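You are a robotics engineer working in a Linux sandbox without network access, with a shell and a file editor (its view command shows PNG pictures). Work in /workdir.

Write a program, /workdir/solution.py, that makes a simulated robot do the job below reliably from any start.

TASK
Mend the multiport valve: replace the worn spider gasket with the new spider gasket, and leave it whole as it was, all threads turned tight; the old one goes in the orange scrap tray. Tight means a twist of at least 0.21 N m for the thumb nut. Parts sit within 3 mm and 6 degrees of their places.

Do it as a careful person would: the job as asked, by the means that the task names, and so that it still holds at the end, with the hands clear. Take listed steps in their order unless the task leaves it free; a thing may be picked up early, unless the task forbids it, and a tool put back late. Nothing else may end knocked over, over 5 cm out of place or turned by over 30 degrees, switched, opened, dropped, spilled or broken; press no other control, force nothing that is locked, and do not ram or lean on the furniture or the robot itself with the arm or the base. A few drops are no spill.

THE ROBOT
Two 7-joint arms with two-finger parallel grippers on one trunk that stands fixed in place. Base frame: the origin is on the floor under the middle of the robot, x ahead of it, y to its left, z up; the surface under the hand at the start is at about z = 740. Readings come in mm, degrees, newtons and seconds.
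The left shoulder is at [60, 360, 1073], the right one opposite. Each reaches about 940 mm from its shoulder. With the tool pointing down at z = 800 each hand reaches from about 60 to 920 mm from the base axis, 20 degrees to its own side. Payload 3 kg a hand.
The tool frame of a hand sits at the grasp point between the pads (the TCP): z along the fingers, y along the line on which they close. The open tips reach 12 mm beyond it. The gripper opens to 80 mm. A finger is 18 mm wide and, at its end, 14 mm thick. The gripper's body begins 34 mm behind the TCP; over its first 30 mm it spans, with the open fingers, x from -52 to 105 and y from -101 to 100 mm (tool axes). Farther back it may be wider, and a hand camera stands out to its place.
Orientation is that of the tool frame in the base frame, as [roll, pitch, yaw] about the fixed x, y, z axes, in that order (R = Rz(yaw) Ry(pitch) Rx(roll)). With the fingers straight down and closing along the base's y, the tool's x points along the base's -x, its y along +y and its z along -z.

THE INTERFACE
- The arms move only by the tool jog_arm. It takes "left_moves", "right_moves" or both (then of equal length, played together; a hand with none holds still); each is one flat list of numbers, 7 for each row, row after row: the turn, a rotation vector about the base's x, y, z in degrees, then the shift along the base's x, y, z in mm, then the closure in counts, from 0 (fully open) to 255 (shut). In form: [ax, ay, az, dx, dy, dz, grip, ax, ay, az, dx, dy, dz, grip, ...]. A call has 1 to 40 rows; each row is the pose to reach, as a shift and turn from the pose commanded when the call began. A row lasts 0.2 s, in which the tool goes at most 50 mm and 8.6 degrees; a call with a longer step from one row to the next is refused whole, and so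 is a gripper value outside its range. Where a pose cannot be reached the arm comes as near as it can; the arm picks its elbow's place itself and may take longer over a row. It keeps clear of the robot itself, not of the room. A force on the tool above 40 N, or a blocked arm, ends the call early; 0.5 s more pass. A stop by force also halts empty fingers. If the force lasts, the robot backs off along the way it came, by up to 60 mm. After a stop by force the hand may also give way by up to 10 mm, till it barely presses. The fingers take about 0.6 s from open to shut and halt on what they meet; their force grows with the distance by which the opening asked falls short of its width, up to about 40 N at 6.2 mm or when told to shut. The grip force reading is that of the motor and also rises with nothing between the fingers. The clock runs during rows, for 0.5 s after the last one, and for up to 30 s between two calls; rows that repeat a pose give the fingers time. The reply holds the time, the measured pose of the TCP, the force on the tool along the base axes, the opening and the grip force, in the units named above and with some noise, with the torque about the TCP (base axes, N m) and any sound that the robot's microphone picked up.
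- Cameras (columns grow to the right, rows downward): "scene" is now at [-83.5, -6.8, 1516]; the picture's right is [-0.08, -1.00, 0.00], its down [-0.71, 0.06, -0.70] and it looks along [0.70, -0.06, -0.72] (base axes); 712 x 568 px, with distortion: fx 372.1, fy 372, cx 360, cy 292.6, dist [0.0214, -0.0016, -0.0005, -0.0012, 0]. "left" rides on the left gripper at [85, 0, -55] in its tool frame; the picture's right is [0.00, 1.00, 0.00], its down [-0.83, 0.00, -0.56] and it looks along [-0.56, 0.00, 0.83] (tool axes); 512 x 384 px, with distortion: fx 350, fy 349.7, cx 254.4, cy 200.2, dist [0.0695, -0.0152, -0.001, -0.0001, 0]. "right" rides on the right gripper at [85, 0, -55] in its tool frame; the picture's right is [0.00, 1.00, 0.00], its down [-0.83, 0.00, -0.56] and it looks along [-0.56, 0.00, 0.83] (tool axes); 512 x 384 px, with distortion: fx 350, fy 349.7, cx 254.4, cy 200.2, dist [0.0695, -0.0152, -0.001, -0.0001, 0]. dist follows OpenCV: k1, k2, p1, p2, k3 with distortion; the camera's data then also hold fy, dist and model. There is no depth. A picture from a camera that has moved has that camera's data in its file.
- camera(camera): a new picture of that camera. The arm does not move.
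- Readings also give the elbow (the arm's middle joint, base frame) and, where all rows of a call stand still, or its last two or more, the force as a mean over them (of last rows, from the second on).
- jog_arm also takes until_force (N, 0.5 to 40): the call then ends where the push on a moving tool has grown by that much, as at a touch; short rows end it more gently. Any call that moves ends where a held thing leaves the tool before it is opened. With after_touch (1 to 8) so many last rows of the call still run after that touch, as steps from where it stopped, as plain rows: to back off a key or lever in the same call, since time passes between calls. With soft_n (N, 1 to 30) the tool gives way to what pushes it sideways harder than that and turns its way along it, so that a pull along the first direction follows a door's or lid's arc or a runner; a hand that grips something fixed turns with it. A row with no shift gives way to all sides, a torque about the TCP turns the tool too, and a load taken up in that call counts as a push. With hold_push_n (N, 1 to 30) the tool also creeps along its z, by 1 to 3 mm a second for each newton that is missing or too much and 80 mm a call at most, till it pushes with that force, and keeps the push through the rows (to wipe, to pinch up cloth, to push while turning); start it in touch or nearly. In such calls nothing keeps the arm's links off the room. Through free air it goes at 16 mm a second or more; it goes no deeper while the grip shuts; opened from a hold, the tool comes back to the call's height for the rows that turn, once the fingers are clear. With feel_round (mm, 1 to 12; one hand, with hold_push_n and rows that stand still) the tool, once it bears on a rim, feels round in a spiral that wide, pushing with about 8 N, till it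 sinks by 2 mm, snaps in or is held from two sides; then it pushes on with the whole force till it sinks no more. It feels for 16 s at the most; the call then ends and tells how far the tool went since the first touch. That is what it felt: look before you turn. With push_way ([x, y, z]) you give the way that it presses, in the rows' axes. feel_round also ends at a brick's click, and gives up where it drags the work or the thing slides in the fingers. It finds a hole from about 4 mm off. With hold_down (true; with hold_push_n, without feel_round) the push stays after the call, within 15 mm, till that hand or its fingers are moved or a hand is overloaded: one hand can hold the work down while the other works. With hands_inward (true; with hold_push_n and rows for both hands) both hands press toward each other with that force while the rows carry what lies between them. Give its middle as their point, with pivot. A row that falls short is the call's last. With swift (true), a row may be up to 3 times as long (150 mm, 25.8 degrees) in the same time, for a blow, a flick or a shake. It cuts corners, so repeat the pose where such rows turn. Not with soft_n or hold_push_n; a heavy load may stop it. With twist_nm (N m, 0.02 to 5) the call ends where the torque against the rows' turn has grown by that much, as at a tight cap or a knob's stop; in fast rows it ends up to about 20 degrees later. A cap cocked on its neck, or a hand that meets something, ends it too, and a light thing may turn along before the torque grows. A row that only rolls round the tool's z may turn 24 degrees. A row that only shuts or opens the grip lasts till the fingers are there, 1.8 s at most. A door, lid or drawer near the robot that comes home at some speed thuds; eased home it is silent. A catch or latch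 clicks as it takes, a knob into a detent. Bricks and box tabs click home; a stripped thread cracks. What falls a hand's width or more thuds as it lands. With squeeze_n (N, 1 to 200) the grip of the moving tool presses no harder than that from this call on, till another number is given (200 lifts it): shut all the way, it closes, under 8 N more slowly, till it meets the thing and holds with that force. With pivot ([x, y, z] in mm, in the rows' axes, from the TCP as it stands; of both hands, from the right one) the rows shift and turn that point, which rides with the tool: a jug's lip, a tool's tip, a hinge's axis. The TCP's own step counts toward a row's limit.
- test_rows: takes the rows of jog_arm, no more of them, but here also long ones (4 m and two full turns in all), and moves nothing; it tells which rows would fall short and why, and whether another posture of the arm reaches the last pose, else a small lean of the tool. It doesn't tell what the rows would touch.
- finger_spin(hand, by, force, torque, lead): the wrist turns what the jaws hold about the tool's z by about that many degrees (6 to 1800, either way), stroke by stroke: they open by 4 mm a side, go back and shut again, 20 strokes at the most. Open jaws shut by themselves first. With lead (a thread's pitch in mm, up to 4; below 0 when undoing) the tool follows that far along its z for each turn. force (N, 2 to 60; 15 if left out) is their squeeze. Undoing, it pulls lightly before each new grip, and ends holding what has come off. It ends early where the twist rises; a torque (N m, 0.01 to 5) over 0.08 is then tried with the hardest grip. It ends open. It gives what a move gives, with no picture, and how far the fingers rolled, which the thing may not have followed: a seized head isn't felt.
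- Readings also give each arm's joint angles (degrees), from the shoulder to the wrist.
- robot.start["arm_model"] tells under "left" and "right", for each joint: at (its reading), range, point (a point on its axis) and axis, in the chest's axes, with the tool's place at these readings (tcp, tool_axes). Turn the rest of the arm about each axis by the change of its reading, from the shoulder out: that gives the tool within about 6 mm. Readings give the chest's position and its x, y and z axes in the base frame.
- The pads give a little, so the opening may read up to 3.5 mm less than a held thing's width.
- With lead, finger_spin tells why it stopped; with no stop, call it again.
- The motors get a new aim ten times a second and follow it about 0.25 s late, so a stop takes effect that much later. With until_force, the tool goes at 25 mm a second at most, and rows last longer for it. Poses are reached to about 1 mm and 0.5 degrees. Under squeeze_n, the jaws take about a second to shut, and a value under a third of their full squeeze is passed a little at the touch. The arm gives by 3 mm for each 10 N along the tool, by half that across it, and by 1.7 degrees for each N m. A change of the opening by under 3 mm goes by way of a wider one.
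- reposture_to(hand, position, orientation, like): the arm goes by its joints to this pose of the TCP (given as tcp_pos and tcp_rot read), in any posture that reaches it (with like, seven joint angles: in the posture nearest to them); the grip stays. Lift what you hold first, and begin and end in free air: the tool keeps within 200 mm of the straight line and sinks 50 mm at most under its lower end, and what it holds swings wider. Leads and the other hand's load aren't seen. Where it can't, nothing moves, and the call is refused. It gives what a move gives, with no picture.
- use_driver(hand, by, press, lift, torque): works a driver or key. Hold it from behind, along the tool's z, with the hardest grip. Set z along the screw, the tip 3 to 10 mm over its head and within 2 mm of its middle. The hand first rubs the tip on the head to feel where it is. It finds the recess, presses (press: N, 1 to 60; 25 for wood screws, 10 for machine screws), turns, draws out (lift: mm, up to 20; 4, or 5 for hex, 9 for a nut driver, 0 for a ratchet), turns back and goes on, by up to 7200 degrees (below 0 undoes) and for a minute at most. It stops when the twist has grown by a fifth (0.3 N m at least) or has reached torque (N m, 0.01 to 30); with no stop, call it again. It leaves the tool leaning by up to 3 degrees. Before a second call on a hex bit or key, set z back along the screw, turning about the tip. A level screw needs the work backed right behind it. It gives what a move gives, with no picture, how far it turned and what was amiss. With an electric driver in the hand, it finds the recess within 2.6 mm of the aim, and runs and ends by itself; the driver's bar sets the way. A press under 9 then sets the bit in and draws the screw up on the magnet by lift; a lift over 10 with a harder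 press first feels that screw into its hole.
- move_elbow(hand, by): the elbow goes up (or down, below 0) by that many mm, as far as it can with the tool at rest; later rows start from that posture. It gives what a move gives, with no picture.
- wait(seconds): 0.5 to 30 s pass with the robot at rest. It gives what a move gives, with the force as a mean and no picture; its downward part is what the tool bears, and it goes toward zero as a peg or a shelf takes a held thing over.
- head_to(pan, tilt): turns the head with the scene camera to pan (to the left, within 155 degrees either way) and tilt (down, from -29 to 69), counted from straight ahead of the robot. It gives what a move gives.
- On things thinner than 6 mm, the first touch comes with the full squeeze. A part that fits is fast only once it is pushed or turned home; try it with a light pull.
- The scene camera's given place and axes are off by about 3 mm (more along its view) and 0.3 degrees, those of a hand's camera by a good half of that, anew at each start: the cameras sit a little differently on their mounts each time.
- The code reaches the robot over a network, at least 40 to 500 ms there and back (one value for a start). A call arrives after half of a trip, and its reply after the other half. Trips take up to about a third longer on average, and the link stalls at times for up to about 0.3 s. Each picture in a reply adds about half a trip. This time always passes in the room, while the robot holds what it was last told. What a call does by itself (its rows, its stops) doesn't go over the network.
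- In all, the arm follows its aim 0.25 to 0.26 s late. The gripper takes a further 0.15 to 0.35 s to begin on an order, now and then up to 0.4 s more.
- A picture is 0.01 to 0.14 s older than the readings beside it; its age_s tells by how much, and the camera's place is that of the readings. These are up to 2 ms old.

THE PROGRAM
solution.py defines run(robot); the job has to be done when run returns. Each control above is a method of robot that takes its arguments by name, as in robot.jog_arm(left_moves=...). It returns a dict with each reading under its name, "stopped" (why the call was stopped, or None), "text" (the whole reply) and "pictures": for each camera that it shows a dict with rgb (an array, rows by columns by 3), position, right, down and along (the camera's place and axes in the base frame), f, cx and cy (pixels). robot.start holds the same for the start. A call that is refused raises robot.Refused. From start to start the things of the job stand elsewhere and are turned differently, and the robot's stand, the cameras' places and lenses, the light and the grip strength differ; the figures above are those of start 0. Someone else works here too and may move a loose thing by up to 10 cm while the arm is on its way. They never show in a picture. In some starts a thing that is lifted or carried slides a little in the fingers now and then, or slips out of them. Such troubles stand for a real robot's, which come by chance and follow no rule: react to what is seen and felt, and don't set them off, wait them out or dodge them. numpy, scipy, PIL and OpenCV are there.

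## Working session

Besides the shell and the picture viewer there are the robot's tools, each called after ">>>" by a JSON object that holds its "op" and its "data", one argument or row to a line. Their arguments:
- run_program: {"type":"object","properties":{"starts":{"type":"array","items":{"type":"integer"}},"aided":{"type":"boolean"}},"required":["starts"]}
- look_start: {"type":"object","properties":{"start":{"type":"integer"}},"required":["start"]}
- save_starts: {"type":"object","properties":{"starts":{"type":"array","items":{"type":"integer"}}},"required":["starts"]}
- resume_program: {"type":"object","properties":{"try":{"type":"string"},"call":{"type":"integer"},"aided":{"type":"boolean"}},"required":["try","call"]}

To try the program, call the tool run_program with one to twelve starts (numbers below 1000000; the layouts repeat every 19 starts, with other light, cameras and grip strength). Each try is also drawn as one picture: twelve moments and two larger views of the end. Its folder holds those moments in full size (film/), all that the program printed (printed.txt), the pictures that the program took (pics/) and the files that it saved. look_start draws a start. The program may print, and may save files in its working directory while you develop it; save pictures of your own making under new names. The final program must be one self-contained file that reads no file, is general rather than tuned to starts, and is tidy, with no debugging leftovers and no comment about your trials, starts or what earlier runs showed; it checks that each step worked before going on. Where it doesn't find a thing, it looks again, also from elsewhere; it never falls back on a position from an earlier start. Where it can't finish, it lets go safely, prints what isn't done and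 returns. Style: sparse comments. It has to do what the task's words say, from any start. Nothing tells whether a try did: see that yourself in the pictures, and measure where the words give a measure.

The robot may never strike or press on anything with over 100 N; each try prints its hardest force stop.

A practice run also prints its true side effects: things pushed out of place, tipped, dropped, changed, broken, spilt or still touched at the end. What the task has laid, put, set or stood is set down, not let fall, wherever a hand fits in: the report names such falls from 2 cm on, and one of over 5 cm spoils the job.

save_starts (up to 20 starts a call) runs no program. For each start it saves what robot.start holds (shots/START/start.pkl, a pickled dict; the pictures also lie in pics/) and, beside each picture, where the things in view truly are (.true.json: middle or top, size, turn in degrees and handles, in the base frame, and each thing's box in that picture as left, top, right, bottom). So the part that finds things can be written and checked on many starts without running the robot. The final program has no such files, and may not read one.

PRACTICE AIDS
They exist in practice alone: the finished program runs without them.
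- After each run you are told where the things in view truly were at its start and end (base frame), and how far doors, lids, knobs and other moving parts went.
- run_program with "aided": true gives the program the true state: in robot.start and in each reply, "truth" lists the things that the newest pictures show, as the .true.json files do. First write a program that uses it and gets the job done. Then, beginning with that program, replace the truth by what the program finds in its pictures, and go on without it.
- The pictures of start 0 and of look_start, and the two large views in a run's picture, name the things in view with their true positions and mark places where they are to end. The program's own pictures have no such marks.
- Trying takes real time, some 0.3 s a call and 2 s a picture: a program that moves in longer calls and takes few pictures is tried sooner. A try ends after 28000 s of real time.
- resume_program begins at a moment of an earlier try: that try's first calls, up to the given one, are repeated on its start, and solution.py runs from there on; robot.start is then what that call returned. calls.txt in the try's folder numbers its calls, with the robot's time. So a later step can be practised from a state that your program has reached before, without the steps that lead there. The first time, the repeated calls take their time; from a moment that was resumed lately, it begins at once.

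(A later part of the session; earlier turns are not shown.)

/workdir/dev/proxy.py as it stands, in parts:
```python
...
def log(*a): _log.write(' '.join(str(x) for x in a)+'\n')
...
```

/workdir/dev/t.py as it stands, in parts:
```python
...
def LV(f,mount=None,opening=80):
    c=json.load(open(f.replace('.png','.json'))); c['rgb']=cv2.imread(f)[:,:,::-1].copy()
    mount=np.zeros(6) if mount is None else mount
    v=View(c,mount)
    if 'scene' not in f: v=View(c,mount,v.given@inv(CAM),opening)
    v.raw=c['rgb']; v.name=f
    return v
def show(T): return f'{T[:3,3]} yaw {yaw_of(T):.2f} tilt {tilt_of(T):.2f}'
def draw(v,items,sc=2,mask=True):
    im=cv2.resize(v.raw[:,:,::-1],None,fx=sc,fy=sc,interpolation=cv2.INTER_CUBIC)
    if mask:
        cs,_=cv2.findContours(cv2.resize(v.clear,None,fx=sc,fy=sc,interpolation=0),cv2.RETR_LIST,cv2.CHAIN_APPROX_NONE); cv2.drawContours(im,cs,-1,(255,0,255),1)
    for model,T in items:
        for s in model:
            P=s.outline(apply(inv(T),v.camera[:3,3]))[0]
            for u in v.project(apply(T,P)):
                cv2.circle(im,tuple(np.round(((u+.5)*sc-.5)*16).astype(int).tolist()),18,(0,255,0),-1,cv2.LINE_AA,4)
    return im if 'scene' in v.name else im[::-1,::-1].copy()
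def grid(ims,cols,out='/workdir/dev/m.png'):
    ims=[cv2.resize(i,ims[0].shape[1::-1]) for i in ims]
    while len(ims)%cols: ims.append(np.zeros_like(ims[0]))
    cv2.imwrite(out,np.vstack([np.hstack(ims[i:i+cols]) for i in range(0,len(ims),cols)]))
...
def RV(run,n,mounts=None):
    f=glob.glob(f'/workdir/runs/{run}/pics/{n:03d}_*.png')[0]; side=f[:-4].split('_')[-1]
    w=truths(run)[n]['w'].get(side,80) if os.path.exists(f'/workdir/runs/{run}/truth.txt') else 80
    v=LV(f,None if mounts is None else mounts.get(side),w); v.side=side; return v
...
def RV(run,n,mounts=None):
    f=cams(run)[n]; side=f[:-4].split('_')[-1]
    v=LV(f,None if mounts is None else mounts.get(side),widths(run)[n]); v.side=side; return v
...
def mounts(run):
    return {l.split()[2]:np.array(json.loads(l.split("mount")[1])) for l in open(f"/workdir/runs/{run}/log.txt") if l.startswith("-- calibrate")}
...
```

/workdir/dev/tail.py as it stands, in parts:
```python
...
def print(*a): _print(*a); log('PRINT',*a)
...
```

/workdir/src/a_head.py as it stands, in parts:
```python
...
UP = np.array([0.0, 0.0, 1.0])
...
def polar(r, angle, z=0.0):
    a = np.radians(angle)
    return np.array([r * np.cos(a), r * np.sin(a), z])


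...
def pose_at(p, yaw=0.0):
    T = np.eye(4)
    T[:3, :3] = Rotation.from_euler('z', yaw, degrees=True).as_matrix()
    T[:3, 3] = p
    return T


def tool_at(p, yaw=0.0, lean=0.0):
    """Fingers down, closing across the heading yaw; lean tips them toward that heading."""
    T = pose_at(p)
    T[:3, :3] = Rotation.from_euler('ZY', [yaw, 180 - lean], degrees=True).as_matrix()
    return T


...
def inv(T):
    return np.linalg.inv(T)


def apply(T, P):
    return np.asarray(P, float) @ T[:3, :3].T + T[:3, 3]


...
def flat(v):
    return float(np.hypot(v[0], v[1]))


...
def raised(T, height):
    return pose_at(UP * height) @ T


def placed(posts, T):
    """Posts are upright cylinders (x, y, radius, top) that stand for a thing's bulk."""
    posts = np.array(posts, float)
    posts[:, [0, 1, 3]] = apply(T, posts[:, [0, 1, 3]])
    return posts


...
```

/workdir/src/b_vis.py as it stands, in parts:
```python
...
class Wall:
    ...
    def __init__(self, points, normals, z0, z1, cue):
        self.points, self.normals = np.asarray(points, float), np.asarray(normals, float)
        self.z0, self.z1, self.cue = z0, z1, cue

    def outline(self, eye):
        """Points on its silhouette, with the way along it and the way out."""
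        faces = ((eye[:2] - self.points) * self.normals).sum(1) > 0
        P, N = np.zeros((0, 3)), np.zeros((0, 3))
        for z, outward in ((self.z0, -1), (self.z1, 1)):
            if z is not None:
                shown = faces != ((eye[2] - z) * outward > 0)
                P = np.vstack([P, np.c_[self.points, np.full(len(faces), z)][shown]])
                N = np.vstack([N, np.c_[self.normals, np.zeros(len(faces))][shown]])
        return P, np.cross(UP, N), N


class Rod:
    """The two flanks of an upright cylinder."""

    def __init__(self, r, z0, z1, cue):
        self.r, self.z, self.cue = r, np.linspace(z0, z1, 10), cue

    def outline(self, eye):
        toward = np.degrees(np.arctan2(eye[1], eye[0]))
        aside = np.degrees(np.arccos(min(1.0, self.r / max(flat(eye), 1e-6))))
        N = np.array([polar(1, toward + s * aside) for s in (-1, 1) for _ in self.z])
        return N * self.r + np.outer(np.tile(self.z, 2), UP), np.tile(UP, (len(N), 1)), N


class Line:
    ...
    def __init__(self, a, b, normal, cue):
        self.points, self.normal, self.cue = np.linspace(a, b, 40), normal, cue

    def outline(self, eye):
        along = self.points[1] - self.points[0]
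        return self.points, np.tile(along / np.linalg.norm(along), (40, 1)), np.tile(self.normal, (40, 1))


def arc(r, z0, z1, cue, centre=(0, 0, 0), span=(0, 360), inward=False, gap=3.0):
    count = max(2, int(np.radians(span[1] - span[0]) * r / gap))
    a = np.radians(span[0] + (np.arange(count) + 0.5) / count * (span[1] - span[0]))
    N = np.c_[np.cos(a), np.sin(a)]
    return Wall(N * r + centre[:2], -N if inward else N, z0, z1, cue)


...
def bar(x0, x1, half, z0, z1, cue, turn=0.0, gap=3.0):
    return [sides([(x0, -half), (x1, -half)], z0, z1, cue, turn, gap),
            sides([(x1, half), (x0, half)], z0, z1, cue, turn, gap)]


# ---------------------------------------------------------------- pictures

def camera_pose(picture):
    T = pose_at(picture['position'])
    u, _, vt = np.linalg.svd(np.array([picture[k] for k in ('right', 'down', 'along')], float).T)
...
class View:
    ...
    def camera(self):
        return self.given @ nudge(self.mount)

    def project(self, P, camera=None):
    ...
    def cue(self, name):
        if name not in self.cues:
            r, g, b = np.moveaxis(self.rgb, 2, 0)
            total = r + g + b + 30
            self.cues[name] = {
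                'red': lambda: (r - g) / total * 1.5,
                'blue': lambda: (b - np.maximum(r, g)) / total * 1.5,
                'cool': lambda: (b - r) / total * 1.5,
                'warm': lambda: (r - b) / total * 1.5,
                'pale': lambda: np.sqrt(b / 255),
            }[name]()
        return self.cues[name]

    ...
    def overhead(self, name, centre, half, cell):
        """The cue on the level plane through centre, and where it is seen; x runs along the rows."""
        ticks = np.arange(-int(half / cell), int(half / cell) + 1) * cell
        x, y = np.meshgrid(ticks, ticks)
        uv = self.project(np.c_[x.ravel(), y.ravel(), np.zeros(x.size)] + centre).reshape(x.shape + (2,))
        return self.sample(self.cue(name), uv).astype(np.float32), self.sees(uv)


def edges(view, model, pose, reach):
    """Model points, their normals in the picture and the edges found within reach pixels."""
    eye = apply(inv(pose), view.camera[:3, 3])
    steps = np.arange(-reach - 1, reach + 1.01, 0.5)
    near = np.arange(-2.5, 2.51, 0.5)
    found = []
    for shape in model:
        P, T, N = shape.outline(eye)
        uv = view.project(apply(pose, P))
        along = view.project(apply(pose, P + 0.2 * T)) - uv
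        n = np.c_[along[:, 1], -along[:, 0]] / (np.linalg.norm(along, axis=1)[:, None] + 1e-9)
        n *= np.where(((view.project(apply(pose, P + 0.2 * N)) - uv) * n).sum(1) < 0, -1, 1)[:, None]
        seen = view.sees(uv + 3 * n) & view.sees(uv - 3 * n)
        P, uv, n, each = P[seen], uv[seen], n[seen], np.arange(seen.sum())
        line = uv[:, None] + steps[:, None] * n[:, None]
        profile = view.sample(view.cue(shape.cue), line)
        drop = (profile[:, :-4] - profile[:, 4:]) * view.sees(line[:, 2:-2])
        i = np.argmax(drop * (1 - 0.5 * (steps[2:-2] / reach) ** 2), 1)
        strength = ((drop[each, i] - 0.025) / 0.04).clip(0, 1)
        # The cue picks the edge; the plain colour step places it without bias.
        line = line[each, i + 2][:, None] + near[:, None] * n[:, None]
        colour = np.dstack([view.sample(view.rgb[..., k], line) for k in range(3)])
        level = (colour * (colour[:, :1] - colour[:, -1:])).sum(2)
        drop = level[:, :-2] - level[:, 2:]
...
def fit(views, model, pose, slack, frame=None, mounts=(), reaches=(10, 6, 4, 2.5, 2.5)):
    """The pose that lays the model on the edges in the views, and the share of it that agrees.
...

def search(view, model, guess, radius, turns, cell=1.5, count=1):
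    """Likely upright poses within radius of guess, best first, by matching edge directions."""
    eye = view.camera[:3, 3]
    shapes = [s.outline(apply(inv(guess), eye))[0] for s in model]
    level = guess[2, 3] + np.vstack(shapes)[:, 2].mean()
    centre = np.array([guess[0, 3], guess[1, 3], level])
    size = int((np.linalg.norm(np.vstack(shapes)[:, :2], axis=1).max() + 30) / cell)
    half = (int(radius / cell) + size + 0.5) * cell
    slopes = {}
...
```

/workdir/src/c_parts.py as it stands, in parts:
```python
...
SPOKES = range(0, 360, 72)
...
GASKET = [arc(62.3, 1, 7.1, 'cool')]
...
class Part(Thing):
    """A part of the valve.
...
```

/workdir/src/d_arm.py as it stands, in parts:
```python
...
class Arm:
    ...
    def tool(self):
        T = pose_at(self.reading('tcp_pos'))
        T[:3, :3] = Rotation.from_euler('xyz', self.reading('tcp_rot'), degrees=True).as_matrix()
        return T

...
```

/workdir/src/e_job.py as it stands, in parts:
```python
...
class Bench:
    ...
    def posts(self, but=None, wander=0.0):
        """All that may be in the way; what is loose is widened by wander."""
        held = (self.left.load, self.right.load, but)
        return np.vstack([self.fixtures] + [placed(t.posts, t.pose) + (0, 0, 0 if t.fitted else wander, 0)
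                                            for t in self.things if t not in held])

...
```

View /workdir/dev/m.png

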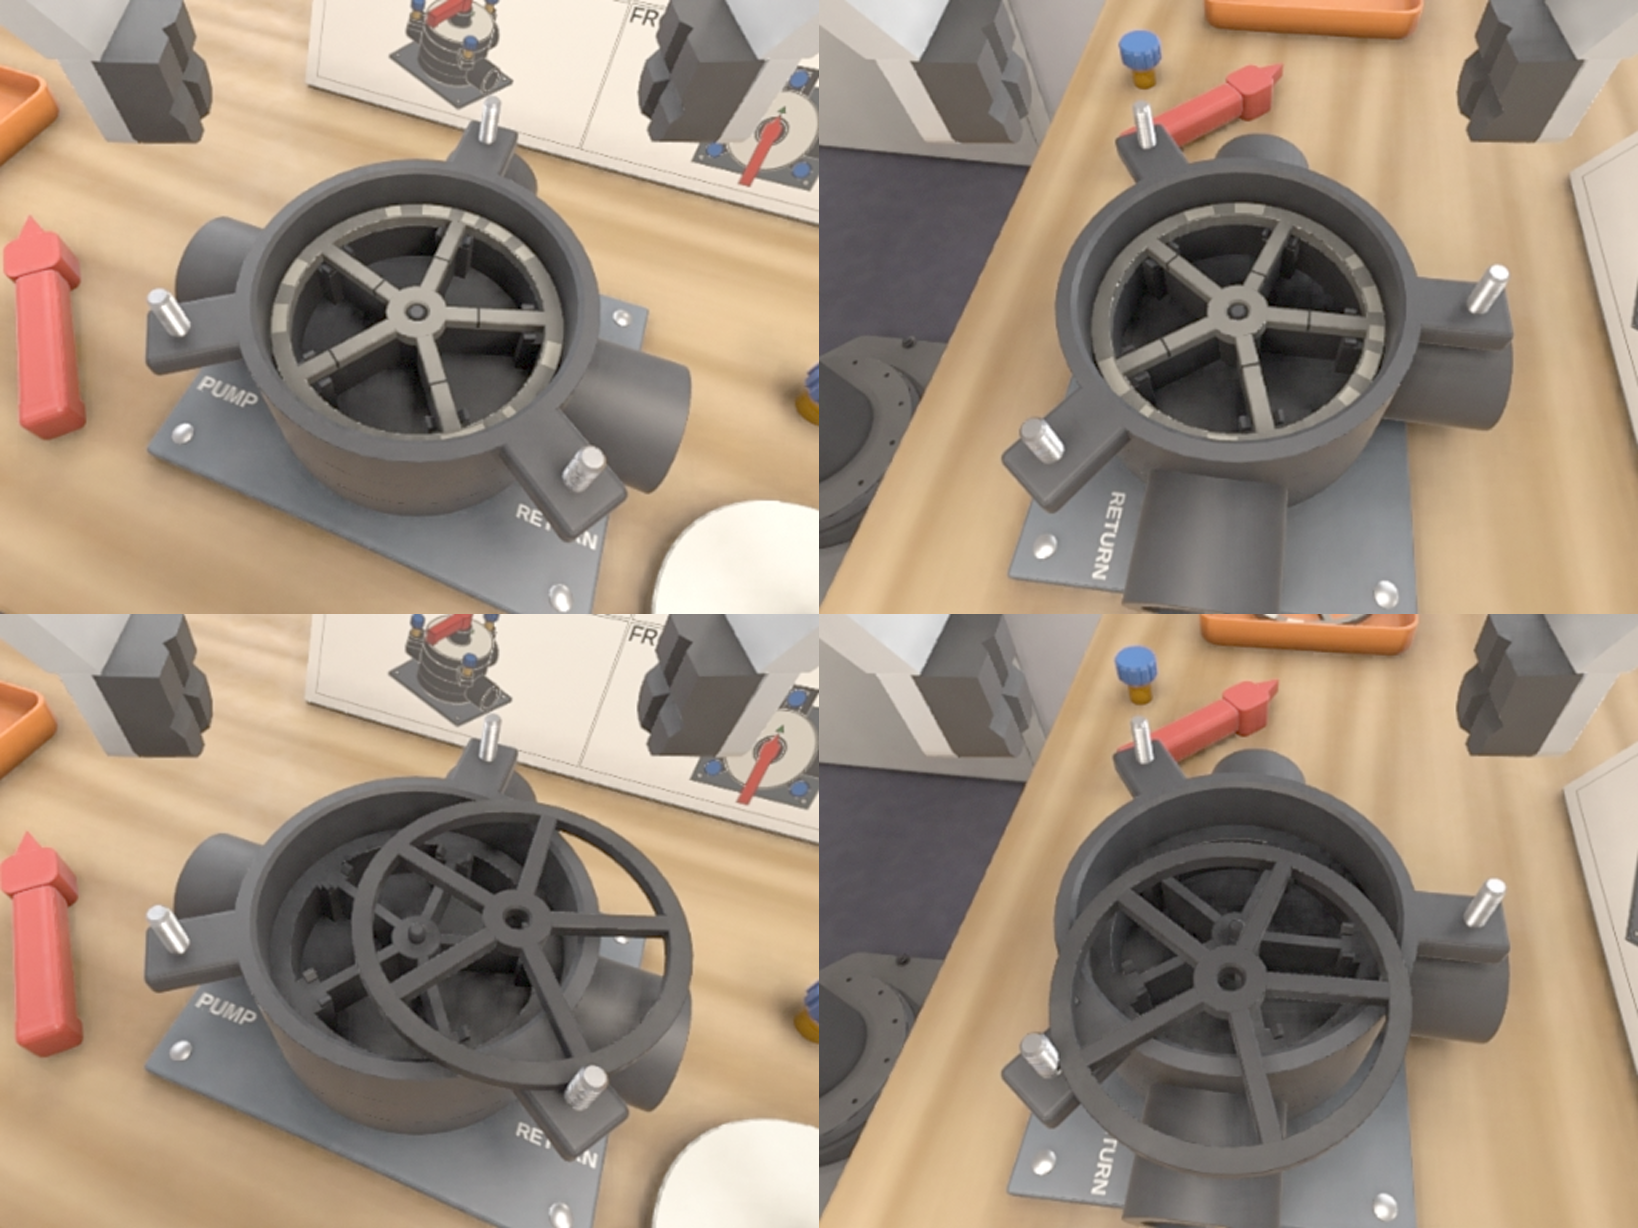

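```bash
cd /workdir && mkdir -p old && cp -r src old/src_v18 && python3 - <<'E'
import re
p='src/a_head.py'; s=open(p).read()
s=s.replace('''def tool_at(p, yaw=0.0, lean=0.0):
    """Fingers down, closing across the heading yaw; lean tips them toward that heading."""
    T = pose_at(p)
    T[:3, :3] = Rotation.from_euler('ZY', [yaw, 180 - lean], degrees=True).as_matrix()
    return T
''','''def tool_at(p, yaw=0.0, lean=0.0, roll=0.0):
    """Fingers down, closing across the heading yaw; lean tips them toward that heading, roll across it."""
    T = pose_at(p)
    T[:3, :3] = Rotation.from_euler('ZYX', [yaw, -lean, roll], degrees=True).as_matrix() * (-1, 1, -1)
    return T


def angles_of(tool):
    return Rotation.from_matrix(tool[:3, :3] * (-1, 1, -1)).as_euler('ZYX', degrees=True) * (1, -1, 1)
''')
s=s.replace('''    posts = np.array(posts, float)
    posts[:, [0, 1, 3]] = apply(T, posts[:, [0, 1, 3]])
    return posts
''','''    x, y, r, top = np.array(posts, float).reshape(-1, 4).T
    head, foot = apply(T, np.c_[x, y, top]), apply(T, np.c_[x, y, np.minimum(top, 0)])
    return np.c_[head[:, :2], r, np.maximum(head, foot)[:, 2] + r * flat(T[:3, 2])]
''')
s=s.replace('''def placed(posts, T):''','''def turned(T, angles):
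    return [T @ pose_at(0, angle) for angle in angles]


def placed(posts, T):''')
open(p,'w').write(s)

p='src/b_vis.py'; s=open(p).read()
a=s.index('    def outline(self, eye):\n        """Points on its'); b=s.index('class Rod')
s=s[:a]+'''    def outline(self, eye):
        """Points on its silhouette, with the way along it and the way out."""
        faces = ((eye[:2] - self.points[:, :2]) * self.normals[:, :2]).sum(1) > 0
        rows = []
        for z, outward in ((self.z0, -1), (self.z1, 1)):
            if z is not None:
                shown = faces != ((eye[2] - z) * outward > 0)
                rows.append(np.hstack([self.points + UP * z, self.along, self.normals + UP * outward / 20])[shown])
        return np.vstack(rows)


'''+s[b:]
s=s.replace('''        self.points, self.normals = np.asarray(points, float), np.asarray(normals, float)
        self.z0, self.z1, self.cue = z0, z1, cue
''','''        self.points, self.normals = (np.c_[np.asarray(v, float), np.zeros(len(v))] for v in (points, normals))
        self.along, self.z0, self.z1, self.cue = np.cross(UP, self.normals), z0, z1, cue
''')
s=s.replace('''        N = np.array([polar(1, toward + s * aside) for s in (-1, 1) for _ in self.z])
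        return N * self.r + np.outer(np.tile(self.z, 2), UP), np.tile(UP, (len(N), 1)), N
''','''        N = np.repeat([polar(1, toward + s * aside) for s in (-1, 1)], len(self.z), 0)
        return np.hstack([N * self.r + np.outer(np.tile(self.z, 2), UP), np.tile(UP, (len(N), 1)), N])
''')
s=s.replace('''        self.points, self.normal, self.cue = np.linspace(a, b, 40), normal, cue

    def outline(self, eye):
        along = self.points[1] - self.points[0]
        return self.points, np.tile(along / np.linalg.norm(along), (40, 1)), np.tile(self.normal, (40, 1))
''','''        along = np.subtract(b, a) / np.linalg.norm(np.subtract(b, a))
        self.rows, self.cue = np.array([[*p, *along, *normal] for p in np.linspace(a, b, 40)]), cue

    def outline(self, eye):
        return self.rows
''')
s=s.replace('''

# ---------------------------------------------------------------- pictures
''','''

def trace(model, pose, eye, project):
    """For each cue: the points of a model's outline, where they are projected to and the way out there."""
    eye = apply(inv(pose), eye)
    for cue in sorted({shape.cue for shape in model}):
        P, along, out = np.hsplit(np.vstack([shape.outline(eye) for shape in model if shape.cue == cue]), 3)
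        uv, along, out = np.vsplit(project(apply(pose, np.vstack([P, P + along / 5, P + out / 5]))), 3)
        n = (along - uv)[:, ::-1] * (1, -1)
        n *= (np.sign(((out - uv) * n).sum(1)) / (np.linalg.norm(n, axis=1) + 1e-9))[:, None]
        yield cue, P, uv, n


# ---------------------------------------------------------------- pictures
''')
s=s.replace('''                'pale': lambda: np.sqrt(b / 255),
''','''                'pale': lambda: np.sqrt(b / 255),
                'light': lambda: np.log(total) / 2,
''')
s=s.replace('''    eye = apply(inv(pose), view.camera[:3, 3])
    steps =''','''    steps =''')
s=s.replace('''    for shape in model:
        P, T, N = shape.outline(eye)
        uv = view.project(apply(pose, P))
        along = view.project(apply(pose, P + 0.2 * T)) - uv
        n = np.c_[along[:, 1], -along[:, 0]] / (np.linalg.norm(along, axis=1)[:, None] + 1e-9)
        n *= np.where(((view.project(apply(pose, P + 0.2 * N)) - uv) * n).sum(1) < 0, -1, 1)[:, None]
''','''    for cue, P, uv, n in trace(model, pose, view.camera[:3, 3], view.project):
''')
s=s.replace("view.cue(shape.cue), line","view.cue(cue), line")
a=s.index('def search(')
s=s[:a]+'''def search(view, model, guesses, radius, cell=1.5, count=1):
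    """Shifts the guesses, which lie at one place, on the level by up to radius; gives the best matches."""
    eye = view.camera[:3, 3]
    points = np.vstack([P for _, P, _, _ in trace(model, guesses[0], eye, view.project)])
    level = apply(guesses[0], points)[:, 2].mean()
    centre = np.array([*guesses[0][:2, 3], level])

    def on_level(P):
        return (eye + (P - eye) * ((level - eye[2]) / np.minimum(P[:, 2:] - eye[2], -1)) - centre)[:, :2] / cell

    size = int((np.linalg.norm(points[:, :2], axis=1).max() + 30) / cell)
    slopes = {}
    for cue in {shape.cue for shape in model}:
        image, seen = view.overhead(cue, centre, (int(radius / cell) + size + 0.5) * cell, cell)
        image = cv2.GaussianBlur(image, (0, 0), 1.0)
        g = np.dstack([cv2.Sobel(image, cv2.CV_32F, 1, 0), cv2.Sobel(image, cv2.CV_32F, 0, 1)]) / 8
        g *= (cv2.erode(seen.astype(np.uint8), np.ones((3, 3))) / (np.linalg.norm(g, axis=2) + 0.03))[..., None]
        slopes[cue] = g.astype(np.float32)
    best, which = -1.0, 0
    for k, guess in enumerate(guesses):
        score, total = 0, 0
        for cue, _, at, n in trace(model, guess, eye, on_level):
            stamp = np.zeros((2 * size + 1, 2 * size + 1, 2), np.float32)
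            np.add.at(stamp, tuple((at.round().astype(int) + size).clip(0, 2 * size).T[::-1]), -n)
            score, total = score + cv2.matchTemplate(slopes[cue], stamp, cv2.TM_CCORR), total + len(n)
        best, which = np.maximum(best, score / total), np.where(score / total > best, k, which)
    matches = []
    for _ in range(count):
        j, i = np.unravel_index(best.argmax(), best.shape)
        shift = (np.array([i, j]) - best.shape[0] // 2) * cell
        matches.append((pose_at([*shift, 0]) @ guesses[which[j, i]], float(best[j, i])))
        cv2.circle(best, (int(i), int(j)), int(20 / cell), -1, -1)
    return matches
'''
open(p,'w').write(s)
E
sed -i 's/P=s.outline(apply(inv(T),v.camera\[:3,3\]))\[0\]/P=s.outline(apply(inv(T),v.camera[:3,3]))[:,:3]/' dev/t.py
cat > dev/w7.py <<'E'
exec(open('/workdir/dev/t.py').read())
def gasket(z0,z1,cue):
    m=[arc(62.3,z0,z1,cue)]
    for a in SPOKES:
        m+=bar(16,52,3.2,z0,z1,cue,a)+[arc(55.1,z0,z1,cue,span=(a+7,a+65),inward=True),arc(12.9,z0,z1,cue,span=(a+20,a+52))]
    return m
TOP=gasket(7.1,7.1,'light')
def gtop(ro=62.3,ri=55.1,h=3.2,rh=12.9,z=7.1):
    m=[arc(ro,z,z,'light')]
    for a in SPOKES:
        m+=bar(16,52,h,z,z,'light',a)+[arc(ri,z,z,'light',span=(a+7,a+65),inward=True),arc(rh,z,z,'light',span=(a+20,a+52))]
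    return m
M=mounts('018_start0'); V=pose_at([680.46,-110.39,740.29])
L=lambda ns:[LV(f'/workdir/runs/020_start0/pics/{n}_right.png',M['right']) for n in ns]
ims=[]
for name,ns,g in (('worn',(162,164,166),raised(V,60)),('empty',(189,191,193),raised(V,60)),('empty',(189,191,193),raised(V,53)),('rim',(209,211,213),pose_at([682,-150,828]))):
    vs=L(ns)
    for mn,m in (('top',TOP),('both',TOP+GASKET)):
        T,q=fit(vs,m,g,(4,4,6,5,5,5)); print(name,mn,show(inv(V)@T),round(q,2),[round(fit([v],m,T,(.01,)*6,reaches=(2.5,))[1],2) for v in vs])
    ims.append(draw(vs[0],[(TOP,T)],sc=1.6))
for run,n in (('018_start0',153),('018_start12',174),('018_start17',151),('018_start0',134),('018_start12',155)):
    v=RV(run,n,mounts(run)); 
    lean=angles_of(v.tool)[1]
    for mn,m in (('sil',GASKET),('top',TOP),('both',TOP+GASKET)):
        g=tool_at((32,0,12.5),180,12 if lean>6 else 0)
        T,q=fit([v],m,v.tool@inv(g),Part.slide,v.tool,reaches=(20,12,7,4,2.5,2.5)); D=inv(v.tool)@T@g
        print(run,n,mn,D[:3,3],Rotation.from_matrix(D[:3,:3]).as_rotvec(degrees=True),round(q,2))
    ims.append(draw(v,[(TOP,T)],sc=1.6))
grid(ims,3)
E
python3 dev/w7.py
```

```text
worn top [-0.03  0.15 60.12] yaw -0.03 tilt 0.12 0.88 [0.88, 0.88, 0.89]
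worn both [-0.03  0.15 60.13] yaw -0.03 tilt 0.12 0.44 [0.44, 0.44, 0.45]
empty top [ 0.18  0.35 53.47] yaw -1.23 tilt 2.23 0.47 [0.52, 0.42, 0.46]
empty both [-0.08  0.59 53.47] yaw -0.85 tilt 1.91 0.24 [0.27, 0.22, 0.22]
empty top [ 0.18  0.26 53.41] yaw -1.30 tilt 2.30 0.46 [0.51, 0.42, 0.45]
empty both [ 0.01  0.57 53.38] yaw -0.94 tilt 1.97 0.24 [0.28, 0.22, 0.23]
rim top [  2.28 -39.56  88.13] yaw 1.79 tilt 0.02 0.74 [0.73, 0.79, 0.69]
rim both [  2.26 -39.58  88.17] yaw 1.77 tilt 0.07 0.45 [0.46, 0.42, 0.48]
018_start0 153 sil [ 0.28 -0.06 -0.48] [0.05 0.34 0.14] 0.3
018_start0 153 top [ 0.68 -0.02 -0.72] [-0.   -0.18 -0.11] 0.49
018_start0 153 both [ 0.3  -0.12 -0.47] [ 0.05 -0.41  0.06] 0.4
018_start12 174 sil [ 0.84 -0.02 -0.85] [ 0.1  -0.21 -0.18] 0.54
018_start12 174 top [ 0.43  0.01 -0.22] [-0.08 -1.06 -0.29] 0.47
018_start12 174 both [ 0.74 -0.02 -0.64] [-0.   -0.29 -0.17] 0.48
018_start17 151 sil [-1.54 -0.37  0.39] [-0.09 -0.53  0.32] 0.48
018_start17 151 top [-1.85 -0.42  0.71] [-0.12 -1.7   0.15] 0.54
018_start17 151 both [-1.62 -0.47  0.43] [-0.17 -0.83  0.26] 0.54
018_start0 134 sil [0.27 0.01 0.06] [-0.07  0.6  -0.12] 0.87
018_start0 134 top [0.19 0.03 0.28] [-0.03 -0.37 -0.16] 0.46
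018_start0 134 both [ 0.26 -0.02  0.04] [-0.07  0.42 -0.19] 0.65
018_start12 155 sil [ 0.36  0.86 -0.12] [-0.01  0.44 -0.46] 0.76
018_start12 155 top [-0.11  0.73  0.23] [-0.11 -0.39 -0.33] 0.37
018_start12 155 both [0.2  0.83 0.07] [ 0.02  0.18 -0.49] 0.57
```

```bash
cd /workdir && awk '/== screw thumb nut 1/,/CHECKPOINT/' runs/018_start0/log.txt | cut -c1-230; grep -n "Mz" runs/018_start2/log.txt | tail -8 | cut -c1-200; python3 -c "import scipy; print(scipy.__version__)"; tail -30 runs/018_start0/printed.txt | cut -c1-400
```

```text
== screw thumb nut 1
#227 599.6 jog right_m=1 p[773.2 -110.0 867.9] r[179.8 -0.1 -179.6] F[-0.1 0.2 -0.7] Mz0.03 w41.2 g0.1 j7 29.4
#228 600.6 jog right_m=2 p[771.8 -109.9 867.0] r[-179.7 -0.1 -179.6] F[0.3 0.9 0.4] Mz0.02 w41.2 g0.0 j7 29.7
#229 601.6 jog right_m=2 p[772.8 -111.0 866.9] r[179.8 -0.1 -179.6] F[0.1 0.6 -0.3] Mz0.01 w41.2 g0.1 j7 29.3
#230 605.4 jog right_m=12 p[772.1 -110.2 866.5] r[179.9 -0.2 34.3] F[-1.1 1.7 0.2] Mz0.03 w28.4 g39.6 j7 -173.9
#231 608.6 jog right_m=13,twist_n=0.38 p[772.1 -110.1 865.5] r[179.9 0.0 96.1] F[-4.7 3.0 0.6] Mz0.01 w28.4 g39.4 j7 107.4
#232 613.7 jog right_m=15 p[771.8 -110.2 865.6] r[179.9 0.1 34.2] F[-0.7 1.8 1.3] Mz0.06 w28.3 g39.6 j7 -174.6
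#233 616.9 jog right_m=13,twist_n=0.38 p[772.1 -110.4 864.5] r[179.9 0.1 95.8] F[-4.8 1.1 1.1] Mz-0.01 w28.3 g39.7 j7 107.8
#234 622.6 jog right_m=15 p[772.1 -109.7 867.0] r[179.9 0.0 34.2] F[-2.1 1.3 0.7] Mz-0.03 w28.3 g40.4 j7 -174.6
#235 625.8 jog right_m=13,twist_n=0.38 p[772.1 -109.8 865.9] r[179.8 -0.1 95.7] F[1.4 6.3 -0.6] Mz0.02 w28.3 g40.1 j7 108.0
#236 631.5 jog right_m=15 p[772.3 -109.6 867.0] r[-180.0 0.2 34.3] F[-0.2 2.6 0.3] Mz0.02 w28.2 g40.2 j7 -174.5
#237 634.7 jog right_m=13,twist_n=0.38 p[772.1 -109.5 866.1] r[-180.0 0.1 95.6] F[-2.1 1.5 0.5] Mz0.03 w28.2 g39.9 j7 108.3
#238 639.7 jog right_m=15 p[772.2 -109.9 866.4] r[180.0 -0.2 34.4] F[-2.4 1.8 -1.0] Mz0.02 w28.2 g39.6 j7 -174.1
#239 643.0 jog right_m=13,twist_n=0.38 p[772.1 -109.8 865.5] r[179.9 0.0 95.7] F[-3.1 1.9 -0.3] Mz0.03 w28.2 g39.7 j7 108.1
#240 647.8 jog right_m=15 p[772.4 -109.9 866.4] r[179.8 0.0 34.3] F[-2.3 1.2 -0.1] Mz0.01 w28.5 g39.9 j7 -174.1
#241 651.0 jog right_m=13,twist_n=0.38 p[771.9 -110.0 865.5] r[179.8 0.0 95.8] F[-2.8 1.9 0.0] Mz-0.04 w28.5 g40.1 j7 108.0
#242 655.6 jog right_m=15 p[771.7 -110.2 867.3] r[180.0 -0.2 34.2] F[-2.0 1.6 -1.0] Mz0.03 w28.6 g40.5 j7 -173.9
#243 661.5 jog right_m=25,twist_n=0.38 p[772.2 -110.4 866.2] r[180.0 0.1 95.8] F[-2.5 2.7 0.6] Mz-0.07 w28.5 g40.1 j7 108.4
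#244 666.1 jog right_m=15 p[772.3 -109.8 867.3] r[180.0 -0.2 34.3] F[-2.5 2.3 -0.2] Mz0.03 w28.6 g39.9 j7 -174.3
#245 668.5 jog right_m=25,twist_n=0.38 p[772.6 -111.1 867.2] r[180.0 -0.1 -59.1] F[-0.5 -2.0 2.1] Mz-0.16 w28.5 g39.8 j7 -84.3
     >> stopped in row 9 (right hand): the torque grew by the amount asked; the commanded pose is now the measured one
#246 671.8 jog right_m=7 p[772.4 -109.6 866.9] r[179.9 -0.3 34.4] F[0.0 -1.1 0.0] Mz0.15 w28.5 g39.7 j7 -174.1
#247 673.2 jog right_m=21,twist_n=0.38 p[772.3 -109.7 866.8] r[179.9 -0.3 29.7] F[0.9 1.3 1.2] Mz-0.03 w28.5 g39.8 j7 -169.7
     >> stopped in row 4 (right hand): the torque grew by the amount asked; the commanded pose is now the measured one
#248 675.2 jog right_m=3 p[772.1 -109.8 866.9] r[-180.0 -0.4 34.5] F[-0.2 2.4 0.8] Mz0.05 w28.5 g39.9 j7 -174.3
#249 676.6 jog right_m=21,twist_n=0.38 p[772.2 -109.8 866.8] r[-179.8 -0.3 30.8] F[-1.1 1.8 -0.1] Mz-0.34 w28.5 g40.1 j7 -170.9
     >> stopped in row 4 (right hand): the torque grew by the amount asked; the commanded pose is now the measured one
#250 677.9 jog right_m=1 p[772.2 -109.8 866.9] r[-179.9 -0.3 31.5] F[0.3 0.0 0.9] Mz-0.02 w41.2 g0.0 j7 -171.5
#251 679.3 jog right_m=4 p[770.8 -110.2 899.4] r[-179.9 -0.3 31.4] F[0.3 -0.7 0.3] Mz0.01 w41.2 g0.1 j7 -171.9
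== CHECKPOINT 11 call 251
129:#90 294.2 jog right_m=28 p[678.2 -33.9 869.0] r[179.8 -0.3 43.0] F[6.5 0.0 0.4] Mz0.01 w28.3 g39.8 j7 -176.1
130:#91 302.2 jog right_m=28 p[678.0 -34.2 868.6] r[179.9 -0.3 42.9] F[5.3 0.3 -1.5] Mz0.03 w28.7 g40.2 j7 -175.7
131:#92 310.1 jog right_m=28 p[677.6 -34.5 868.4] r[179.8 -0.3 43.1] F[8.4 3.6 -1.1] Mz0.01 w28.7 g39.9 j7 -175.6
132:#93 318.2 jog right_m=28 p[677.2 -34.7 868.8] r[179.7 -0.1 43.2] F[4.4 1.4 -1.0] Mz0.03 w28.7 g39.9 j7 -175.6
133:#94 319.7 jog right_m=4,until_f=5 p[676.7 -34.8 871.5] r[179.6 -0.1 43.2] F[4.4 0.3 -1.7] Mz0.0 w28.7 g40.1 j7 -175.5
134:#95 321.0 jog right_m=3,until_f=15 p[676.5 -35.5 886.6] r[179.9 0.0 42.8] F[2.0 -2.5 0.1] Mz0.02 w27.9 g39.1 j7 -175.8
137:#96 323.3 jog right_m=32 p[677.6 -34.4 886.2] r[178.0 0.5 13.8] F[-1.2 -4.1 0.2] Mz0.04 w27.8 g40.1 j7 -148.4
142:#97 324.8 jog right_m=3 p[676.4 -31.1 916.7] r[-179.8 0.3 14.0] F[-1.2 0.5 -0.3] Mz0.01 w0.0 g27.0 j7 -150.1
1.16.1
Trouble: the cover is no longer where it was.
Trouble: the cover has slipped out.
```

```bash
cd /workdir && awk '/== pick thumb nut 1/,/CHECKPOINT/' runs/018_start12/log.txt | cut -c1-200 | head -70; grep -h "CHECKPOINT" runs/018_start0/log.txt | tr '\n' ' '
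```

```text
== pick thumb nut 1
#32 91.8 jog right_m=33 p[870.8 -59.9 898.9] r[179.8 -29.6 30.3] F[-0.1 -0.1 0.7] Mz0.01 w40.7 g0.1 j7 -173.8
#33 92.9 jog right_m=2 p[872.8 -59.0 899.7] r[-179.7 -29.9 30.0] F[-1.5 0.4 0.5] Mz-0.01 w40.7 g0.1 j7 -174.2
#34 94.0 jog right_m=2 p[872.8 -59.4 898.8] r[179.5 -30.1 30.4] F[0.1 0.0 0.3] Mz0.0 w40.7 g0.0 j7 -173.7
#35 96.2 jog right_m=8,until_f=5 p[873.0 -59.0 867.7] r[179.5 -30.1 30.4] F[-0.3 0.3 -0.9] Mz-0.04 w40.7 g0.0 j7 -173.8
-- reach_for thumb nut 1 [872.26 -59.22 843.1 ] yaw -150.0 tilt 0.0  | est-true [0.26 0.78 7.1 ] dyaw 0.0 true [872.0, -60.0, 853.0] yaw 0.0 tilt 0
#36 97.5 jog right_m=1 p[873.2 -59.3 867.6] r[179.4 -30.1 30.4] F[0.7 -1.3 0.8] Mz0.02 w28.8 g44.5 j7 -173.8
== unscrew thumb nut 1
#37 98.4 jog right_m=1 p[873.2 -59.3 867.6] r[179.4 -30.1 30.4] F[1.4 -1.7 -0.3] Mz-0.05 w28.8 g45.3 j7 -173.8
#38 102.2 jog right_m=11,swift=True p[872.2 -59.7 867.6] r[179.6 -29.8 53.2] F[-4.6 -2.1 2.3] Mz0.06 w28.7 g45.4 j7 -207.9
#39 106.5 jog right_m=12,swift=True p[873.0 -58.8 868.8] r[179.7 -29.7 53.5] F[1.1 1.2 2.2] Mz-0.06 w28.2 g45.2 j7 -209.1
#40 110.6 jog right_m=12,swift=True p[872.6 -59.3 866.9] r[179.7 -29.9 53.2] F[-1.5 -2.8 -0.3] Mz-0.01 w28.5 g45.8 j7 -209.2
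#41 114.5 jog right_m=12,swift=True p[872.6 -59.4 868.2] r[179.8 -29.7 52.9] F[-4.6 -3.0 2.6] Mz-0.03 w28.6 g44.8 j7 -208.6
#42 119.0 jog right_m=12,swift=True p[872.6 -59.2 868.2] r[179.6 -29.8 53.6] F[-0.5 -1.9 2.0] Mz0.0 w28.1 g44.7 j7 -209.6
#43 122.7 jog right_m=12,swift=True p[872.6 -59.3 868.0] r[179.7 -29.8 53.5] F[-0.5 -1.4 3.0] Mz0.0 w28.6 g44.7 j7 -209.3
#44 126.6 jog right_m=12,swift=True p[872.3 -59.6 867.2] r[179.6 -30.0 53.4] F[-1.6 -4.6 1.5] Mz-0.02 w28.5 g45.3 j7 -209.7
#45 130.6 jog right_m=12,swift=True p[872.7 -59.1 868.2] r[179.8 -30.1 53.3] F[3.9 -0.4 1.1] Mz0.03 w28.6 g45.1 j7 -209.3
#46 134.5 jog right_m=12,swift=True p[872.5 -59.3 868.6] r[179.7 -29.7 53.1] F[-2.3 -4.0 1.5] Mz0.06 w28.7 g45.1 j7 -208.7
#47 138.6 jog right_m=12,swift=True p[872.6 -59.1 869.1] r[179.8 -30.1 53.3] F[3.1 0.5 2.2] Mz-0.03 w28.1 g45.0 j7 -209.5
#48 142.9 jog right_m=12,swift=True p[873.0 -58.7 868.6] r[179.9 -29.8 53.3] F[0.1 0.2 0.3] Mz-0.04 w28.3 g44.9 j7 -208.8
#49 146.8 jog right_m=12,swift=True p[872.6 -59.3 866.1] r[179.9 -29.9 53.3] F[7.3 0.8 1.4] Mz0.03 w28.4 g44.4 j7 -209.4
#50 151.2 jog right_m=12,swift=True p[872.7 -58.9 869.6] r[179.5 -30.0 53.2] F[-0.9 -1.4 4.8] Mz0.05 w28.0 g45.1 j7 -209.2
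#51 155.3 jog right_m=12,swift=True p[872.5 -59.3 868.4] r[179.8 -29.7 53.2] F[-1.0 -2.5 1.6] Mz0.02 w28.5 g45.2 j7 -208.5
#52 159.2 jog right_m=12,swift=True p[872.1 -59.6 868.2] r[179.9 -30.0 53.1] F[0.0 -2.8 2.2] Mz-0.03 w28.2 g44.7 j7 -208.9
#53 163.5 jog right_m=12,swift=True p[872.4 -59.2 867.5] r[179.5 -30.0 53.4] F[2.7 -2.3 1.3] Mz0.02 w28.1 g45.2 j7 -209.5
#54 167.8 jog right_m=12,swift=True p[872.3 -59.3 868.4] r[179.9 -29.7 53.0] F[1.8 -1.2 0.7] Mz0.06 w28.4 g45.2 j7 -208.5
#55 171.8 jog right_m=12,swift=True p[872.6 -59.4 867.5] r[179.6 -29.8 53.4] F[0.8 -1.4 -0.2] Mz0.04 w28.5 g45.7 j7 -209.3
#56 175.5 jog right_m=12,swift=True p[872.5 -59.4 867.3] r[179.7 -29.6 53.3] F[0.0 -2.1 1.2] Mz0.02 w28.4 g45.0 j7 -208.9
#57 179.4 jog right_m=12,swift=True p[873.2 -58.5 867.7] r[179.7 -29.9 53.3] F[1.4 -0.3 2.1] Mz0.05 w28.8 g45.0 j7 -209.5
#58 183.6 jog right_m=12,swift=True p[872.7 -59.0 867.7] r[179.6 -29.9 53.2] F[6.8 1.0 0.8] Mz-0.04 w28.4 g44.2 j7 -208.8
#59 188.0 jog right_m=12,swift=True p[872.5 -59.2 866.5] r[179.8 -29.9 53.6] F[1.4 0.0 -0.5] Mz-0.01 w28.8 g44.8 j7 -209.0
#60 191.7 jog right_m=12,swift=True p[872.3 -59.4 867.3] r[179.9 -30.0 53.2] F[2.2 0.0 1.4] Mz0.02 w29.1 g44.8 j7 -209.0
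#61 195.5 jog right_m=12,swift=True p[872.6 -59.1 867.6] r[179.6 -29.9 53.2] F[0.0 -2.1 0.6] Mz0.02 w28.3 g44.8 j7 -209.4
#62 199.4 jog right_m=12,swift=True p[872.3 -59.4 867.0] r[179.9 -29.9 53.2] F[-0.4 -1.0 2.1] Mz0.0 w28.7 g45.1 j7 -209.0
#63 203.4 jog right_m=12,swift=True p[872.2 -59.6 867.5] r[179.7 -29.9 53.4] F[0.4 -2.4 -0.1] Mz-0.03 w29.1 g45.2 j7 -209.6
#64 207.3 jog right_m=12,swift=True p[872.5 -59.2 868.7] r[179.8 -30.0 53.2] F[0.2 -1.9 3.7] Mz0.02 w28.4 g45.0 j7 -209.1
#65 211.1 jog right_m=12,swift=True p[871.8 -59.3 867.0] r[179.4 -30.2 53.5] F[-0.2 -3.1 0.2] Mz0.02 w29.0 g44.4 j7 -209.3
#66 214.8 jog right_m=12,swift=True p[872.1 -59.0 868.6] r[179.6 -30.1 53.3] F[0.4 -1.2 1.4] Mz-0.02 w28.4 g44.9 j7 -208.9
#67 216.3 jog right_m=4,until_f=5 p[871.9 -58.7 871.1] r[179.6 -30.1 53.4] F[-0.3 -0.2 -0.4] Mz0.02 w28.4 g45.2 j7 -208.9
#68 217.6 jog right_m=3,until_f=15 p[872.8 -58.3 885.6] r[179.6 -30.1 53.4] F[-0.7 -0.5 -0.8] Mz0.01 w28.4 g45.3 j7 -208.7
== park thumb nut 1
-- vacancy thumb nut 1 [ 670.26 -189.22  740.1 ] yaw -180.0 tilt 0.0
#69 224.3 jog right_m=28 p[670.6 -188.9 825.2] r[179.6 -30.1 0.4] F[-0.6 0.2 -0.3] Mz0.01 w28.4 g44.9 j7 -90.8
#70 224.3 cam camera=right
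-- regard thumb nut 1 slide [-0.  0.  0.] [0. 0. 0.] q [0.38 0.38 0.31 0.31 0.16 0.34 0.38]  | est-true [0.61 0.06 1.2 ] dyaw 10.2 true [670.0, -189.0, 817.0] yaw 80.0 tilt 1
#71 225.9 jog right_m=2 p[670.7 -188.7 813.6] r[-179.8 -30.1 -0.4] F[-0.2 -0.6 -0.8] Mz0.0 w28.4 g45.1 j7 -87.4
#72 226.9 jog right_m=2 p[670.8 -189.1 813.8] r[179.8 -29.8 0.2] F[-0.1 0.6 -0.5] Mz-0.02 w28.4 g44.6 j7 -89.4
#73 230.5 jog right_m=18,until_f=3.5 p[670.3 -190.0 764.8] r[179.8 -29.7 0.2] F[-0.3 -0.6 0.3] Mz0.01 w28.4 g45.0 j7 -78.4
     >> stopped in row 14 (right hand): the force on the tool changed by as much as was asked; the commanded pose now lies on the row's line, as far along as the tool got
#74 231.8 jog right_m=1 p[670.3 -190.0 764.8] r[179.8 -29.7 0.2] F[0.1 0.3 0.2] Mz-0.01 w40.6 g0.1 j7 -78.4
#75 233.3 jog right_m=4 p[670.8 -189.8 796.9] r[-179.7 -29.8 -0.1] F[0.1 0.9 -0.1] Mz0.0 w40.6 g0.1 j7 -85.0
== CHECKPOINT 2 call 75
== CHECKPOINT 0 call 19 == CHECKPOINT 1 call 32 == CHECKPOINT 2 call 55 == CHECKPOINT 3 call 78 == CHECKPOINT 4 call 100 == CHECKPOINT 5 call 112 == CHECKPOINT 6 call 123 == CHECKPOINT 7 call 141 == CHECKPOINT 8 call 162 == CHECKPOINT 9 call 178 == CHECKPOINT 10 call 212 == CHECKPOINT 11 call 251 == CHECKPOINT 12 call 290 == CHECKPOINT 13 call 330 == CHECKPOINT 14 call 348 
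```

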